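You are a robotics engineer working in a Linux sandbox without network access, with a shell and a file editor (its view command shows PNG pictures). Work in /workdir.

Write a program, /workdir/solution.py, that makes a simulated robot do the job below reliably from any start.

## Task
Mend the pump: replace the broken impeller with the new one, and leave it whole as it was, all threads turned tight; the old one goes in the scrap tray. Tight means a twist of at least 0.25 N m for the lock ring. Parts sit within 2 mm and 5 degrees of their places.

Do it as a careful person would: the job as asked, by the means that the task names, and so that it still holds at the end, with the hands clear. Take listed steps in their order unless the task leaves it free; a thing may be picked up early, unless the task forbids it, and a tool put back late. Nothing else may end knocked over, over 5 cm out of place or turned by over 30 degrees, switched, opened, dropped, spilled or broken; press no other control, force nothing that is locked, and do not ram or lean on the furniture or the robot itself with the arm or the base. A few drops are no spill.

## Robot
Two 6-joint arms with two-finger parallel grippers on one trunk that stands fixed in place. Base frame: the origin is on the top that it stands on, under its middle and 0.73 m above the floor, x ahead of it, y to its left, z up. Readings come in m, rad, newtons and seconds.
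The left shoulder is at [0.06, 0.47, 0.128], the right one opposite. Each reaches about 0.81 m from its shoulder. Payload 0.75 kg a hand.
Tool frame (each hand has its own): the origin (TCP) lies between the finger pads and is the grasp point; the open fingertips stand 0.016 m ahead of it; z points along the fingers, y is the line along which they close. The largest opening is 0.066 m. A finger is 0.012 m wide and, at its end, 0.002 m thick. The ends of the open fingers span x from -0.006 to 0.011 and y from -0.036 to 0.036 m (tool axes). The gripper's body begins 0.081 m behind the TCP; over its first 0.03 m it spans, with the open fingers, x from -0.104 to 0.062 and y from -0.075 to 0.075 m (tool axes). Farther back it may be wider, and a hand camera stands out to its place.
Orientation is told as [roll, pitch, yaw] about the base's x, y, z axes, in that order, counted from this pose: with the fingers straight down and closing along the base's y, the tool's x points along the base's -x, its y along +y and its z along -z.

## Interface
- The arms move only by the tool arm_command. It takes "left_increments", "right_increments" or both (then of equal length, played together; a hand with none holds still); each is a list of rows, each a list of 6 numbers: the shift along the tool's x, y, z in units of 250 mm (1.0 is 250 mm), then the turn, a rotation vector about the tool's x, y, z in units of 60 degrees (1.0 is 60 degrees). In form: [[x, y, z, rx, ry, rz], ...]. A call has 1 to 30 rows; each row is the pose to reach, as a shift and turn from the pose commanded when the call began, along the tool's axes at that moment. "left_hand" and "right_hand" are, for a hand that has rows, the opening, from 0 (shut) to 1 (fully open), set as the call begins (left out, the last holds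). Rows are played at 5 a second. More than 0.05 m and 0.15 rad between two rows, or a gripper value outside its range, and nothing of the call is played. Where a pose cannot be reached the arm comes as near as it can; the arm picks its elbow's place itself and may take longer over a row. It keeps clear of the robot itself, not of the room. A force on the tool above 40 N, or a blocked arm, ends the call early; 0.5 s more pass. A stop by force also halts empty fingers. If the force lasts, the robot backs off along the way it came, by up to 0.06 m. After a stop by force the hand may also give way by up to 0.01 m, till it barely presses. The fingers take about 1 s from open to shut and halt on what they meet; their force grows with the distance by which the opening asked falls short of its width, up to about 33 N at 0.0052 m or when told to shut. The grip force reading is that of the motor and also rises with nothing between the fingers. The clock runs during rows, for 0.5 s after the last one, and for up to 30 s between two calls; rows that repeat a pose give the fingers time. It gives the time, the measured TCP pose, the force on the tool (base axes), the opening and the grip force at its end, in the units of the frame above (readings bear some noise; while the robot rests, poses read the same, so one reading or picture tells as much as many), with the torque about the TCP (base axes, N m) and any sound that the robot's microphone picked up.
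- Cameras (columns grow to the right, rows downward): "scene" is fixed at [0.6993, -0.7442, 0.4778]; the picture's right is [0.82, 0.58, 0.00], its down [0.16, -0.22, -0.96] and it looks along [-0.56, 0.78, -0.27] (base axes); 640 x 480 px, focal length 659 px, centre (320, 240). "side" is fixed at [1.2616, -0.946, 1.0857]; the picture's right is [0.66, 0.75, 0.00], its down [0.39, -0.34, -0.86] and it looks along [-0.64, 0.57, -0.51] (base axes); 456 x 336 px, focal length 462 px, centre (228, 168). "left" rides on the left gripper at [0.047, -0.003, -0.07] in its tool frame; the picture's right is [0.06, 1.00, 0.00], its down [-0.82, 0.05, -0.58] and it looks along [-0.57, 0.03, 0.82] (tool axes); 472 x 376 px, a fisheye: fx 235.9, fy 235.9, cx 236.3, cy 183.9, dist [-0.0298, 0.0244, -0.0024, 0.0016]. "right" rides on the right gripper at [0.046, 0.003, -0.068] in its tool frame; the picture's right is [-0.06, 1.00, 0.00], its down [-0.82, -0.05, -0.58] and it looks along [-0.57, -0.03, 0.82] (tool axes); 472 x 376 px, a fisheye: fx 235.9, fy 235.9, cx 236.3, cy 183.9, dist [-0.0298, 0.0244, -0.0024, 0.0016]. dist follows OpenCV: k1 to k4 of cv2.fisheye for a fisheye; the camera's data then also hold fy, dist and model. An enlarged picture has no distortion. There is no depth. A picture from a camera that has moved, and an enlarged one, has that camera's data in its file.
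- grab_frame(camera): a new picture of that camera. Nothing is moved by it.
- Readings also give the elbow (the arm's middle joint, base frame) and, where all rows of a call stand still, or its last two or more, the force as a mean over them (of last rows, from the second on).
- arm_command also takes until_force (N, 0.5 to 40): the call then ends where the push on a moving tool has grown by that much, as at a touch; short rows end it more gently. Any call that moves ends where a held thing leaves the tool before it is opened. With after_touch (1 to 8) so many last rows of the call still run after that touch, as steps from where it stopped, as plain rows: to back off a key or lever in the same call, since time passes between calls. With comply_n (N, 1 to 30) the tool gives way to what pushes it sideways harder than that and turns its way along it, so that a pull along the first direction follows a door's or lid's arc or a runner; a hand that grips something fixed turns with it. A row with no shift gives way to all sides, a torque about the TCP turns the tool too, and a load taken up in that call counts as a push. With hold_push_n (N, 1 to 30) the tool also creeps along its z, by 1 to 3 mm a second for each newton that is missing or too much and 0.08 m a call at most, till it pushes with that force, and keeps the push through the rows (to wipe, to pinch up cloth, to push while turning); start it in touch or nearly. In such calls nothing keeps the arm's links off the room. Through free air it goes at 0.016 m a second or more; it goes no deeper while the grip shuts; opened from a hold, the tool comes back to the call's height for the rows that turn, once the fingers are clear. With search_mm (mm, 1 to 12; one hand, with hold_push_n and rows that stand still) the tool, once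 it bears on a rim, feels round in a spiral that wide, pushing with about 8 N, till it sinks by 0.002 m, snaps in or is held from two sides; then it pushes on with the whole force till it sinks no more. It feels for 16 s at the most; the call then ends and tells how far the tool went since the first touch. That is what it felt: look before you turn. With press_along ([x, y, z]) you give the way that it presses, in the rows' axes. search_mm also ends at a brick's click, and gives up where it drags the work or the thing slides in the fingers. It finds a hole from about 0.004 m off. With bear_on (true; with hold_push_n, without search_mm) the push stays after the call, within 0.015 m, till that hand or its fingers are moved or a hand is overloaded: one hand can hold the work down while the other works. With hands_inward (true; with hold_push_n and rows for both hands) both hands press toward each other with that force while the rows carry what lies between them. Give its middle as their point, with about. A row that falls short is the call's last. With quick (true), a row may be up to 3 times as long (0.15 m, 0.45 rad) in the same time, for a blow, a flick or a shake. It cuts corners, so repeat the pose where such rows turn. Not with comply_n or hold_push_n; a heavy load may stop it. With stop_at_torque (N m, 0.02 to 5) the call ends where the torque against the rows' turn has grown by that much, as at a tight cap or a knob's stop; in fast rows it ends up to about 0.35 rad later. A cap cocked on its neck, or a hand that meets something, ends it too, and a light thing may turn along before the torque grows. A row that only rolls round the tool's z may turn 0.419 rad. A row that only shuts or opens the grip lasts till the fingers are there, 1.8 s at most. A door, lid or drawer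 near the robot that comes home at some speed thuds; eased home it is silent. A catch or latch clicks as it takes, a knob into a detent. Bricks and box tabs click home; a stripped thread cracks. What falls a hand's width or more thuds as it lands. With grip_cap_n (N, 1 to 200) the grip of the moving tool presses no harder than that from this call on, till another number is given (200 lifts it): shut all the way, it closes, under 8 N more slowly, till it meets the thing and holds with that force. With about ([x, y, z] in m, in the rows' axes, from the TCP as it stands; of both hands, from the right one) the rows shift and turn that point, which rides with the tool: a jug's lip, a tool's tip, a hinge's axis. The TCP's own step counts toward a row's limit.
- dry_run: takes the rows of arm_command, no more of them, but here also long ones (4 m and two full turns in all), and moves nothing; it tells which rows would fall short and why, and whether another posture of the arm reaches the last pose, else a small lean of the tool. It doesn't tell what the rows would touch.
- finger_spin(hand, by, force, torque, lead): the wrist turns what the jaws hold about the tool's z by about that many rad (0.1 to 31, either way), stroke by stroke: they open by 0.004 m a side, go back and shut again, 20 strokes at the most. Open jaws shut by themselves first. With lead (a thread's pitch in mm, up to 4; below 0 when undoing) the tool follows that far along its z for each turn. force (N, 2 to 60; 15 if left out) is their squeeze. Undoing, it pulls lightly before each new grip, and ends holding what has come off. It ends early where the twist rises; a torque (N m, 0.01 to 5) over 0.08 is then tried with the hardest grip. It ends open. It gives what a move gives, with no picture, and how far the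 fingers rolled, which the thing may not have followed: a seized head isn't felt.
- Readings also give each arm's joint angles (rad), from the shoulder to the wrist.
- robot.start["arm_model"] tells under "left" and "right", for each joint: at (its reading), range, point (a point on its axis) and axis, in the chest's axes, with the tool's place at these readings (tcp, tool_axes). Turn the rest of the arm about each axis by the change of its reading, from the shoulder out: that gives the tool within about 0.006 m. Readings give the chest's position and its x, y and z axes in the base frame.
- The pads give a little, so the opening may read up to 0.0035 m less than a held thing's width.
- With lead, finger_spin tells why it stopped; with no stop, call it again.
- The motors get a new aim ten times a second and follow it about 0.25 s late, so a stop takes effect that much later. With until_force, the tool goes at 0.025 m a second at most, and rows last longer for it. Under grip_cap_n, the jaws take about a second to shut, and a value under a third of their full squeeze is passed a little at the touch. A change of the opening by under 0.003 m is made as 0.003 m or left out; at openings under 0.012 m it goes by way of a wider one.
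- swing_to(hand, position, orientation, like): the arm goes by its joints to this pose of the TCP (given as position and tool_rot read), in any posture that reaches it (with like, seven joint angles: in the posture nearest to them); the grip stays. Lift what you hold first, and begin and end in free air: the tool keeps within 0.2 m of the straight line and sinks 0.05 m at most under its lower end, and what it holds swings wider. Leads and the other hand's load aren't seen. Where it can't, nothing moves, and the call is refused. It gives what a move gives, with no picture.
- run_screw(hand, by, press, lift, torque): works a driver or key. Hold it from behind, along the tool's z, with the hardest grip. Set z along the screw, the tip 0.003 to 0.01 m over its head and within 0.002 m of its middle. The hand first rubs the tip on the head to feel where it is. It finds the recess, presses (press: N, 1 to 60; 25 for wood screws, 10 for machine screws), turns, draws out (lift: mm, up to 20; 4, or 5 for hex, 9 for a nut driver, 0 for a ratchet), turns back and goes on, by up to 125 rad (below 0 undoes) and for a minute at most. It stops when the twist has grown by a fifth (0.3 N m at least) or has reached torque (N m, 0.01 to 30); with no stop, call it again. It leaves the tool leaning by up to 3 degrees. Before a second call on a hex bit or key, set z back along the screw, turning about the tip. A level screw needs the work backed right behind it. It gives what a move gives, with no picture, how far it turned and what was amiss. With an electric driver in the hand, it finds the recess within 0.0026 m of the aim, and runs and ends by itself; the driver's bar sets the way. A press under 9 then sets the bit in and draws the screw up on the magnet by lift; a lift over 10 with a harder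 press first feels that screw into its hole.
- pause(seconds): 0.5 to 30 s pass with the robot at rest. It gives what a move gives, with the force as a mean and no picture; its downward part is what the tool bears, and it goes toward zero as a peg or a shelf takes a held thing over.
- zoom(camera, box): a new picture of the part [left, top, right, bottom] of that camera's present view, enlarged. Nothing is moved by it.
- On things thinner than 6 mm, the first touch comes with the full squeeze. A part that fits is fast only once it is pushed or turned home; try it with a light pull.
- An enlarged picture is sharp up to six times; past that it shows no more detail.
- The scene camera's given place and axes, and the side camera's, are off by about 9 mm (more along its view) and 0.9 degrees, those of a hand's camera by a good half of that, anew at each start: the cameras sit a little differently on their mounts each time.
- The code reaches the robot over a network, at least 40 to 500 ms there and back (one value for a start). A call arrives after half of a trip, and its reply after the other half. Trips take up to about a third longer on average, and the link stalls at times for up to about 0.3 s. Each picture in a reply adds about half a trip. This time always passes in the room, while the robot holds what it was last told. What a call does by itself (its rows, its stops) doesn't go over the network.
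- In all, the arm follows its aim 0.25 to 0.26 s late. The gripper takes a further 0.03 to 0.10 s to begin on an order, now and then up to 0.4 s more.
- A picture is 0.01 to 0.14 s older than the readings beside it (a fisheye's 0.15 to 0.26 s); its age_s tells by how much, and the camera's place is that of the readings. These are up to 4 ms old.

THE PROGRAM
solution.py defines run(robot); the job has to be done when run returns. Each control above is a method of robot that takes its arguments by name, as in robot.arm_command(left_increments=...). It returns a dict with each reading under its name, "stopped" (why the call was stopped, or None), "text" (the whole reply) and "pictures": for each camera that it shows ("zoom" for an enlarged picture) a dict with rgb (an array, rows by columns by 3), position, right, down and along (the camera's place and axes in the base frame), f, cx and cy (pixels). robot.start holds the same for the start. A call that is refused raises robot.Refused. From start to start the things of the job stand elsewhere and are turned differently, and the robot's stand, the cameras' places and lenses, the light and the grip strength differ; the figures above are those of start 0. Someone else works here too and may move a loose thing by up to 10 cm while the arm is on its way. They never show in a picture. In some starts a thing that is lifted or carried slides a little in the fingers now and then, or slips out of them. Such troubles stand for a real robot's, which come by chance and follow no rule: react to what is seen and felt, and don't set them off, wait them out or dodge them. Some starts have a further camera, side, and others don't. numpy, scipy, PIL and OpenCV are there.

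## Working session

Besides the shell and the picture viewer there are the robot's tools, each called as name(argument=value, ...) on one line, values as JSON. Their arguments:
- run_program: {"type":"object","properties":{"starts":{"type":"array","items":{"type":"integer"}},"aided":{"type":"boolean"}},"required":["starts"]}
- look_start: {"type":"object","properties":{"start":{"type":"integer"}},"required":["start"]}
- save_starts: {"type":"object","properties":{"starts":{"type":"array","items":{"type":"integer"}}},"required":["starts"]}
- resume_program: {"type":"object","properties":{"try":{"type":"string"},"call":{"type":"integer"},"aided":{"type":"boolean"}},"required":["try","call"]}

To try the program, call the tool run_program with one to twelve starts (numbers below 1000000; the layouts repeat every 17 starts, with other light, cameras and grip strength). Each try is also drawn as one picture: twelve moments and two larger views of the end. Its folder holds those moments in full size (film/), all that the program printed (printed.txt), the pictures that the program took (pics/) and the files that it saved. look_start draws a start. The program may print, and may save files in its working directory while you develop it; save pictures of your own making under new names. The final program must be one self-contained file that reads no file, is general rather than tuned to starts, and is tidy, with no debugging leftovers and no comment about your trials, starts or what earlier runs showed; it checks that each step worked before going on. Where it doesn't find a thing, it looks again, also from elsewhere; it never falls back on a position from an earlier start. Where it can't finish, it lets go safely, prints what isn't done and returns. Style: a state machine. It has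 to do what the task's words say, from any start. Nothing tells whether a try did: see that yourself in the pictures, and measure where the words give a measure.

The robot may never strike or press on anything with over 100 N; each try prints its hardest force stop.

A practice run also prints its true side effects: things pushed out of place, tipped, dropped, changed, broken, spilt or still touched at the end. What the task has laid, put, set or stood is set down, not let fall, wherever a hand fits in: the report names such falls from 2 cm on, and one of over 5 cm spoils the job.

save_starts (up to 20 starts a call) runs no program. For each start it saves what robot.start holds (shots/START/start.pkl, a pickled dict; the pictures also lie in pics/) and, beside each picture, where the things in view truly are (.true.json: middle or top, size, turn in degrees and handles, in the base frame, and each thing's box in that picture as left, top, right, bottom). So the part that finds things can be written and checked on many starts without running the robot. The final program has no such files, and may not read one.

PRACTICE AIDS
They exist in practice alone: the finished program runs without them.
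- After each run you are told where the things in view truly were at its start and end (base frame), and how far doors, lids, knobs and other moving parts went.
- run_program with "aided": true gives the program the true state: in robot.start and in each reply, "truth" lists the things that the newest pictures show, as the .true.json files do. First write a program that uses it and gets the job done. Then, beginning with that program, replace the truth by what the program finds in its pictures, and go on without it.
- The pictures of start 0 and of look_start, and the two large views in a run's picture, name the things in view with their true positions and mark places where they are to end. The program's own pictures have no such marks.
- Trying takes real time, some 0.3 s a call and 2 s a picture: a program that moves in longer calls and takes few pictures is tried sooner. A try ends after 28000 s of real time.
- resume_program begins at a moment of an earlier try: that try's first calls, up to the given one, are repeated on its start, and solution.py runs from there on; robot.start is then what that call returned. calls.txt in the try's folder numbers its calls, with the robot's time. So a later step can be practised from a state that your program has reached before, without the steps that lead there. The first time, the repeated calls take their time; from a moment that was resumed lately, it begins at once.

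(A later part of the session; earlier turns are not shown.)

run_program(starts=[600,603,605,608,610,611,613,615,4242,90210,555001,987654])

```text
start 600: the program ran to its end; ended at 768 s after 399 calls; force stops 0; side effects: none; picture: runs/077_start600/film.png
truly, at the start (base frame, m): new impeller middle [0.288, -0.037, 0.018], turned -45.0 degrees; pump cover middle [0.185, 0.05, 0.105], turned 90.0 degrees; lock ring middle [0.185, 0.05, 0.082], turned 90.0 degrees; inlet strainer middle [0.185, 0.05, 0.133], turned 90.0 degrees; scrap tray top [0.131, 0.281, 0.004], turned 102.0 degrees; scrap tray middle [0.131, 0.281, 0.018], turned 102.0 degrees; pump parts board middle [0.123, -0.222, 0.019], turned 94.0 degrees
truly, at the end (base frame, m): new impeller middle [0.184, 0.05, 0.056], turned 167.0 degrees; pump cover middle [0.185, 0.05, 0.105], turned 79.0 degrees; slip ring middle [0.185, 0.05, 0.09], turned 53.0 degrees; lock ring middle [0.185, 0.05, 0.082], turned 71.0 degrees; inlet strainer middle [0.185, 0.05, 0.133], turned 79.0 degrees; broken impeller middle [0.127, 0.284, 0.036], turned 90.0 degrees; scrap tray top [0.131, 0.281, 0.004], turned 102.0 degrees; scrap tray middle [0.131, 0.281, 0.018], turned 102.0 degrees; pump parts board middle [0.123, -0.222, 0.019], turned 94.0 degrees; pump body middle [0.185, 0.05, 0.038], turned 90.0 degrees
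The pump is mended.

start 603: the program ran to its end; ended at 770 s after 401 calls; force stops 0; side effects: none; picture: runs/077_start603/film.png
truly, at the start (base frame, m): new impeller middle [0.274, -0.194, 0.018], turned 88.0 degrees; pump cover middle [0.185, 0.05, 0.105], turned 90.0 degrees; lock ring middle [0.185, 0.05, 0.082], turned 90.0 degrees; inlet strainer middle [0.185, 0.05, 0.133], turned 90.0 degrees; scrap tray top [0.158, 0.288, 0.004], turned 112.0 degrees; scrap tray middle [0.158, 0.288, 0.018], turned 112.0 degrees; pump body middle [0.185, 0.05, 0.038], turned 90.0 degrees
truly, at the end (base frame, m): new impeller middle [0.185, 0.05, 0.056], turned 176.0 degrees; wear plate middle [0.185, 0.05, 0.08], turned 85.0 degrees; sealing ring middle [0.184, 0.05, 0.081], turned 88.0 degrees; pump cover middle [0.185, 0.05, 0.105], turned 89.0 degrees; slip ring middle [0.185, 0.049, 0.09], turned 89.0 degrees; lock ring middle [0.185, 0.05, 0.082], turned 71.0 degrees; inlet strainer middle [0.185, 0.05, 0.133], turned 89.0 degrees; broken impeller middle [0.154, 0.296, 0.036], turned 91.0 degrees; scrap tray top [0.158, 0.288, 0.004], turned 112.0 degrees; scrap tray middle [0.158, 0.288, 0.018], turned 112.0 degrees; pump parts board middle [0.071, -0.214, 0.019], turned 84.0 degrees; pump body middle [0.185, 0.05, 0.038], turned 90.0 degrees
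The pump is mended.

start 605: the program ran to its end; ended at 749 s after 379 calls; force stops 0; side effects: none; picture: runs/077_start605/film.png
truly, at the start (base frame, m): new impeller middle [0.162, -0.207, 0.041], turned 111.0 degrees; pump cover middle [0.185, 0.0, 0.105], turned 90.0 degrees; slip ring middle [0.185, 0.0, 0.09], turned 90.0 degrees; lock ring middle [0.185, 0.0, 0.082], turned 90.0 degrees; inlet strainer middle [0.185, 0.0, 0.133], turned 90.0 degrees; scrap tray top [0.148, 0.263, 0.004], turned 79.0 degrees; pump body middle [0.185, 0.0, 0.038], turned 90.0 degrees; scrap tray middle [0.148, 0.263, 0.018], turned 79.0 degrees; pump parts board middle [0.107, -0.233, 0.019], turned 91.0 degrees
truly, at the end (base frame, m): new impeller middle [0.185, 0.0, 0.056], turned 111.0 degrees; wear plate middle [0.185, -0.001, 0.08], turned 105.0 degrees; sealing ring middle [0.185, 0.0, 0.081], turned 102.0 degrees; pump cover middle [0.185, -0.001, 0.105], turned 89.0 degrees; slip ring middle [0.185, -0.001, 0.09], turned 89.0 degrees; lock ring middle [0.185, 0.0, 0.082], turned 75.0 degrees; inlet strainer middle [0.185, -0.001, 0.133], turned 89.0 degrees; broken impeller middle [0.146, 0.268, 0.036], turned 91.0 degrees; scrap tray top [0.148, 0.263, 0.004], turned 79.0 degrees; scrap tray middle [0.148, 0.263, 0.018], turned 79.0 degrees; pump parts board middle [0.107, -0.233, 0.019], turned 91.0 degrees
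The pump is mended.

start 608: the program ran to its end; ended at 746 s after 409 calls; force stops 0; side effects: none; picture: runs/077_start608/film.png
truly, at the start (base frame, m): new impeller middle [0.123, -0.18, 0.041], turned -160.0 degrees; pump cover middle [0.135, 0.05, 0.105], turned 90.0 degrees; lock ring middle [0.135, 0.05, 0.082], turned 90.0 degrees; inlet strainer middle [0.135, 0.05, 0.133], turned 90.0 degrees; scrap tray top [0.047, 0.278, 0.004], turned 89.0 degrees; scrap tray middle [0.047, 0.278, 0.018], turned 89.0 degrees
truly, at the end (base frame, m): new impeller middle [0.135, 0.049, 0.056], turned -161.0 degrees; wear plate middle [0.135, 0.05, 0.08], turned 89.0 degrees; sealing ring middle [0.135, 0.05, 0.081], turned 85.0 degrees; pump cover middle [0.135, 0.051, 0.105], turned 88.0 degrees; slip ring middle [0.135, 0.051, 0.09], turned 87.0 degrees; lock ring middle [0.135, 0.05, 0.082], turned 81.0 degrees; inlet strainer middle [0.135, 0.051, 0.133], turned 88.0 degrees; broken impeller middle [0.049, 0.307, 0.036], turned 89.0 degrees; scrap tray top [0.047, 0.277, 0.004], turned 89.0 degrees; scrap tray middle [0.047, 0.277, 0.018], turned 89.0 degrees; pump parts board middle [0.043, -0.2, 0.019], turned 89.0 degrees
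The pump is mended.

start 610: the program ran to its end; ended at 831 s after 405 calls; force stops 0; side effects: none; picture: runs/077_start610/film.png
truly, at the start (base frame, m): new impeller middle [0.042, -0.093, 0.041], turned 92.0 degrees; pump cover middle [0.135, 0.05, 0.105], turned 90.0 degrees; lock ring middle [0.135, 0.05, 0.082], turned 90.0 degrees; inlet strainer middle [0.135, 0.05, 0.133], turned 90.0 degrees; scrap tray top [0.024, 0.259, 0.004], turned 105.0 degrees
truly, at the end (base frame, m): new impeller middle [0.135, 0.05, 0.056], turned 90.0 degrees; pump cover middle [0.136, 0.05, 0.105], turned 89.0 degrees; slip ring middle [0.136, 0.049, 0.09], turned 89.0 degrees; lock ring middle [0.135, 0.05, 0.082], turned 73.0 degrees; inlet strainer middle [0.136, 0.05, 0.133], turned 89.0 degrees; broken impeller middle [0.024, 0.265, 0.036], turned 91.0 degrees; scrap tray top [0.024, 0.259, 0.004], turned 105.0 degrees; scrap tray middle [0.024, 0.259, 0.018], turned 105.0 degrees; pump parts board middle [0.014, -0.213, 0.019], turned 92.0 degrees
The pump is mended.

start 611: the program ran to its end; ended at 755 s after 391 calls; force stops 0; side effects: none; picture: runs/077_start611/film.png
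truly, at the start (base frame, m): new impeller middle [0.0, -0.201, 0.041], turned 146.0 degrees; pump cover middle [0.135, 0.05, 0.105], turned 90.0 degrees; lock ring middle [0.135, 0.05, 0.082], turned 90.0 degrees; inlet strainer middle [0.135, 0.05, 0.133], turned 90.0 degrees; scrap tray top [0.135, 0.265, 0.004], turned 108.0 degrees; pump body middle [0.135, 0.05, 0.038], turned 90.0 degrees; scrap tray middle [0.135, 0.265, 0.018], turned 108.0 degrees; pump parts board middle [0.012, -0.229, 0.019], turned 92.0 degrees
truly, at the end (base frame, m): new impeller middle [0.135, 0.049, 0.056], turned 146.0 degrees; wear plate middle [0.135, 0.05, 0.08], turned 90.0 degrees; sealing ring middle [0.135, 0.05, 0.081], turned 89.0 degrees; pump cover middle [0.135, 0.049, 0.105], turned 88.0 degrees; slip ring middle [0.135, 0.05, 0.09], turned 85.0 degrees; lock ring middle [0.135, 0.05, 0.082], turned 61.0 degrees; inlet strainer middle [0.135, 0.049, 0.133], turned 88.0 degrees; broken impeller middle [0.135, 0.269, 0.036], turned 91.0 degrees; scrap tray top [0.135, 0.265, 0.004], turned 108.0 degrees; scrap tray middle [0.135, 0.265, 0.018], turned 108.0 degrees; pump parts board middle [0.012, -0.229, 0.019], turned 92.0 degrees
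The pump is mended.

start 613: the program ran to its end; ended at 822 s after 397 calls; force stops 0; side effects: none; picture: runs/077_start613/film.png
truly, at the start (base frame, m): new impeller middle [0.213, -0.203, 0.041], turned -171.0 degrees; pump cover middle [0.185, 0.0, 0.105], turned 90.0 degrees; slip ring middle [0.185, 0.0, 0.09], turned 90.0 degrees; lock ring middle [0.185, 0.0, 0.082], turned 90.0 degrees; inlet strainer middle [0.185, 0.0, 0.133], turned 90.0 degrees; scrap tray top [0.175, 0.294, 0.004], turned 90.0 degrees; scrap tray middle [0.175, 0.294, 0.018], turned 90.0 degrees; pump body middle [0.185, 0.0, 0.038], turned 90.0 degrees
truly, at the end (base frame, m): new impeller middle [0.185, 0.001, 0.056], turned -172.0 degrees; wear plate middle [0.185, 0.001, 0.08], turned 90.0 degrees; sealing ring middle [0.185, 0.001, 0.081], turned 89.0 degrees; pump cover middle [0.185, 0.001, 0.105], turned 85.0 degrees; slip ring middle [0.185, 0.001, 0.09], turned 82.0 degrees; lock ring middle [0.185, 0.001, 0.082], turned 80.0 degrees; inlet strainer middle [0.185, 0.001, 0.133], turned 85.0 degrees; broken impeller middle [0.174, 0.295, 0.036], turned 91.0 degrees; scrap tray top [0.175, 0.294, 0.004], turned 90.0 degrees; scrap tray middle [0.175, 0.294, 0.018], turned 90.0 degrees; pump parts board middle [0.078, -0.234, 0.019], turned 92.0 degrees
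The pump is mended.

start 615: the program ran to its end; ended at 1010 s after 435 calls; force stops 0; side effects: none; picture: runs/077_start615/film.png
truly, at the start (base frame, m): new impeller middle [0.111, -0.175, 0.041], turned -3.0 degrees; pump cover middle [0.135, 0.0, 0.105], turned 90.0 degrees; lock ring middle [0.135, 0.0, 0.082], turned 90.0 degrees; inlet strainer middle [0.135, 0.0, 0.133], turned 90.0 degrees; scrap tray top [0.032, 0.176, 0.004], turned 86.0 degrees; pump body middle [0.135, 0.0, 0.038], turned 90.0 degrees; pump parts board middle [0.083, -0.232, 0.019], turned 92.0 degrees; scrap tray middle [0.032, 0.176, 0.018], turned 86.0 degrees
truly, at the end (base frame, m): new impeller middle [0.135, 0.0, 0.056], turned -3.0 degrees; wear plate middle [0.135, -0.001, 0.08], turned 86.0 degrees; sealing ring middle [0.135, -0.001, 0.081], turned 85.0 degrees; pump cover middle [0.135, -0.001, 0.105], turned 85.0 degrees; slip ring middle [0.135, 0.0, 0.09], turned 83.0 degrees; lock ring middle [0.135, 0.0, 0.082], turned 77.0 degrees; inlet strainer middle [0.135, -0.001, 0.133], turned 85.0 degrees; broken impeller middle [0.032, 0.181, 0.036], turned 91.0 degrees; scrap tray top [0.032, 0.176, 0.004], turned 86.0 degrees; pump parts board middle [0.083, -0.232, 0.019], turned 92.0 degrees; scrap tray middle [0.032, 0.176, 0.018], turned 86.0 degrees
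fit_plate: the wear plate slipped out of the fingers
The pump is mended.

start 4242: the program ran to its end; ended at 774 s after 410 calls; force stops 0; side effects: none; picture: runs/077_start4242/film.png
truly, at the start (base frame, m): new impeller middle [0.21, -0.165, 0.041], turned -73.0 degrees; pump cover middle [0.185, 0.05, 0.105], turned 90.0 degrees; lock ring middle [0.185, 0.05, 0.082], turned 90.0 degrees; inlet strainer middle [0.185, 0.05, 0.133], turned 90.0 degrees; scrap tray top [0.089, 0.238, 0.004], turned 85.0 degrees; pump body middle [0.185, 0.05, 0.038], turned 90.0 degrees; scrap tray middle [0.089, 0.238, 0.018], turned 85.0 degrees; pump parts board middle [0.074, -0.201, 0.019], turned 91.0 degrees
truly, at the end (base frame, m): new impeller middle [0.185, 0.049, 0.056], turned -71.0 degrees; sealing ring middle [0.185, 0.05, 0.081], turned 89.0 degrees; pump cover middle [0.185, 0.049, 0.105], turned 88.0 degrees; slip ring middle [0.185, 0.049, 0.09], turned 88.0 degrees; lock ring middle [0.185, 0.05, 0.082], turned 73.0 degrees; inlet strainer middle [0.185, 0.049, 0.133], turned 88.0 degrees; broken impeller middle [0.088, 0.24, 0.036], turned 91.0 degrees; scrap tray top [0.089, 0.238, 0.004], turned 85.0 degrees; scrap tray middle [0.089, 0.238, 0.018], turned 85.0 degrees; pump parts board middle [0.074, -0.201, 0.019], turned 91.0 degrees; pump body middle [0.185, 0.05, 0.038], turned 90.0 degrees
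The pump is mended.

start 90210: the program ran to its end; ended at 768 s after 402 calls; force stops 0; side effects: none; picture: runs/077_start90210/film.png
truly, at the start (base frame, m): new impeller middle [0.274, -0.194, 0.018], turned 89.0 degrees; pump cover middle [0.185, 0.05, 0.105], turned 90.0 degrees; slip ring middle [0.185, 0.05, 0.09], turned 90.0 degrees; lock ring middle [0.185, 0.05, 0.082], turned 90.0 degrees; inlet strainer middle [0.185, 0.05, 0.133], turned 90.0 degrees; scrap tray top [0.158, 0.288, 0.004], turned 112.0 degrees; pump body middle [0.185, 0.05, 0.038], turned 90.0 degrees; scrap tray middle [0.158, 0.288, 0.018], turned 112.0 degrees; pump parts board middle [0.071, -0.214, 0.019], turned 84.0 degrees
truly, at the end (base frame, m): new impeller middle [0.185, 0.05, 0.056], turned 173.0 degrees; wear plate middle [0.185, 0.051, 0.08], turned 86.0 degrees; sealing ring middle [0.185, 0.05, 0.081], turned 87.0 degrees; pump cover middle [0.185, 0.05, 0.105], turned 89.0 degrees; slip ring middle [0.186, 0.051, 0.09], turned 89.0 degrees; lock ring middle [0.186, 0.051, 0.082], turned 81.0 degrees; inlet strainer middle [0.185, 0.05, 0.133], turned 89.0 degrees; broken impeller middle [0.151, 0.296, 0.036], turned 91.0 degrees; scrap tray top [0.158, 0.288, 0.004], turned 112.0 degrees; scrap tray middle [0.158, 0.288, 0.018], turned 112.0 degrees; pump parts board middle [0.071, -0.214, 0.019], turned 84.0 degrees; pump body middle [0.186, 0.051, 0.038], turned 91.0 degrees
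The pump is mended.

start 555001: the program ran to its end; ended at 725 s after 385 calls; force stops 0; side effects: none; picture: runs/077_start555001/film.png
truly, at the start (base frame, m): new impeller middle [0.066, -0.156, 0.041], turned 103.0 degrees; pump cover middle [0.185, 0.05, 0.105], turned 90.0 degrees; lock ring middle [0.185, 0.05, 0.082], turned 90.0 degrees; inlet strainer middle [0.185, 0.05, 0.133], turned 90.0 degrees; scrap tray top [0.111, 0.255, 0.004], turned 114.0 degrees; pump body middle [0.185, 0.05, 0.038], turned 90.0 degrees; pump parts board middle [0.08, -0.209, 0.019], turned 86.0 degrees; scrap tray middle [0.111, 0.255, 0.018], turned 114.0 degrees
truly, at the end (base frame, m): new impeller middle [0.185, 0.051, 0.056], turned 101.0 degrees; pump cover middle [0.185, 0.049, 0.105], turned 82.0 degrees; slip ring middle [0.185, 0.049, 0.09], turned 78.0 degrees; lock ring middle [0.185, 0.05, 0.082], turned 74.0 degrees; inlet strainer middle [0.185, 0.049, 0.133], turned 82.0 degrees; broken impeller middle [0.109, 0.264, 0.036], turned 91.0 degrees; scrap tray top [0.111, 0.255, 0.004], turned 114.0 degrees; scrap tray middle [0.111, 0.255, 0.018], turned 114.0 degrees; pump parts board middle [0.08, -0.209, 0.019], turned 86.0 degrees; pump body middle [0.185, 0.05, 0.038], turned 90.0 degrees
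The pump is mended.

start 987654: the program ran to its end; ended at 745 s after 396 calls; force stops 0; side effects: none; picture: runs/077_start987654/film.png
truly, at the start (base frame, m): new impeller middle [0.288, -0.037, 0.018], turned -45.0 degrees; pump cover middle [0.185, 0.05, 0.105], turned 90.0 degrees; slip ring middle [0.185, 0.05, 0.09], turned 90.0 degrees; lock ring middle [0.185, 0.05, 0.082], turned 90.0 degrees; inlet strainer middle [0.185, 0.05, 0.133], turned 90.0 degrees; scrap tray top [0.131, 0.281, 0.004], turned 102.0 degrees; scrap tray middle [0.131, 0.281, 0.018], turned 102.0 degrees; pump body middle [0.185, 0.05, 0.038], turned 90.0 degrees; pump parts board middle [0.123, -0.222, 0.019], turned 94.0 degrees
truly, at the end (base frame, m): new impeller middle [0.184, 0.05, 0.056], turned 160.0 degrees; pump cover middle [0.185, 0.049, 0.105], turned 84.0 degrees; slip ring middle [0.185, 0.05, 0.09], turned 63.0 degrees; lock ring middle [0.185, 0.05, 0.082], turned 75.0 degrees; inlet strainer middle [0.185, 0.049, 0.133], turned 84.0 degrees; broken impeller middle [0.128, 0.28, 0.036], turned 90.0 degrees; scrap tray top [0.131, 0.281, 0.004], turned 102.0 degrees; scrap tray middle [0.131, 0.281, 0.018], turned 102.0 degrees; pump parts board middle [0.123, -0.222, 0.019], turned 94.0 degrees; pump body middle [0.185, 0.05, 0.038], turned 90.0 degrees
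The pump is mended.
```

View /workdir/runs/077_start615/film.png

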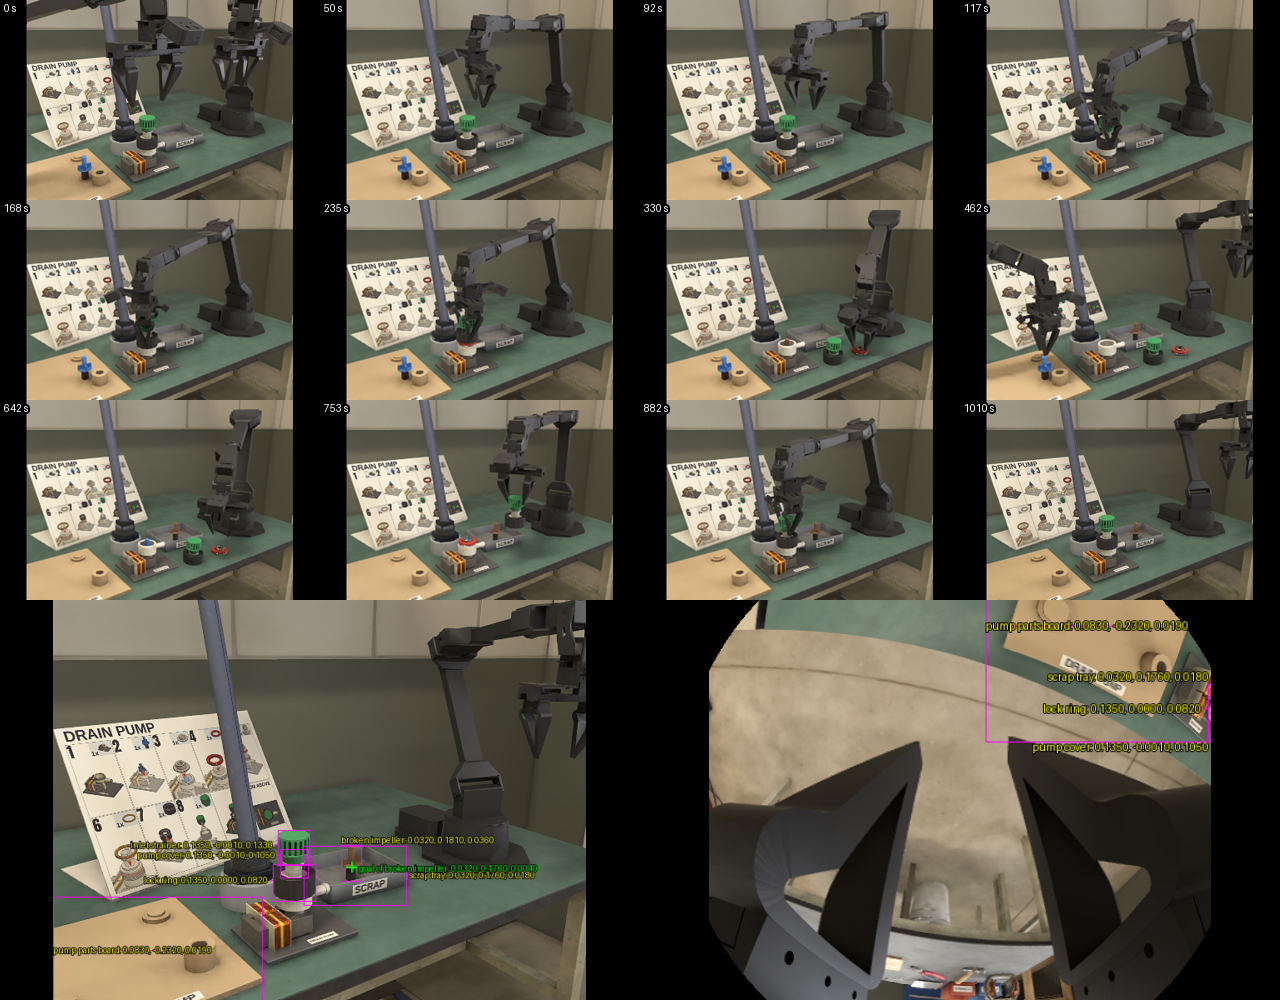

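```bash
cd /workdir && cmp solution.py /tmp/solution_077.py && echo same && grep -c "harness\|RESUME\|pickle\|truth" solution.py; tail -3 solution.py
```

```text
same
0

def run(robot):
    Job(robot).run()
```

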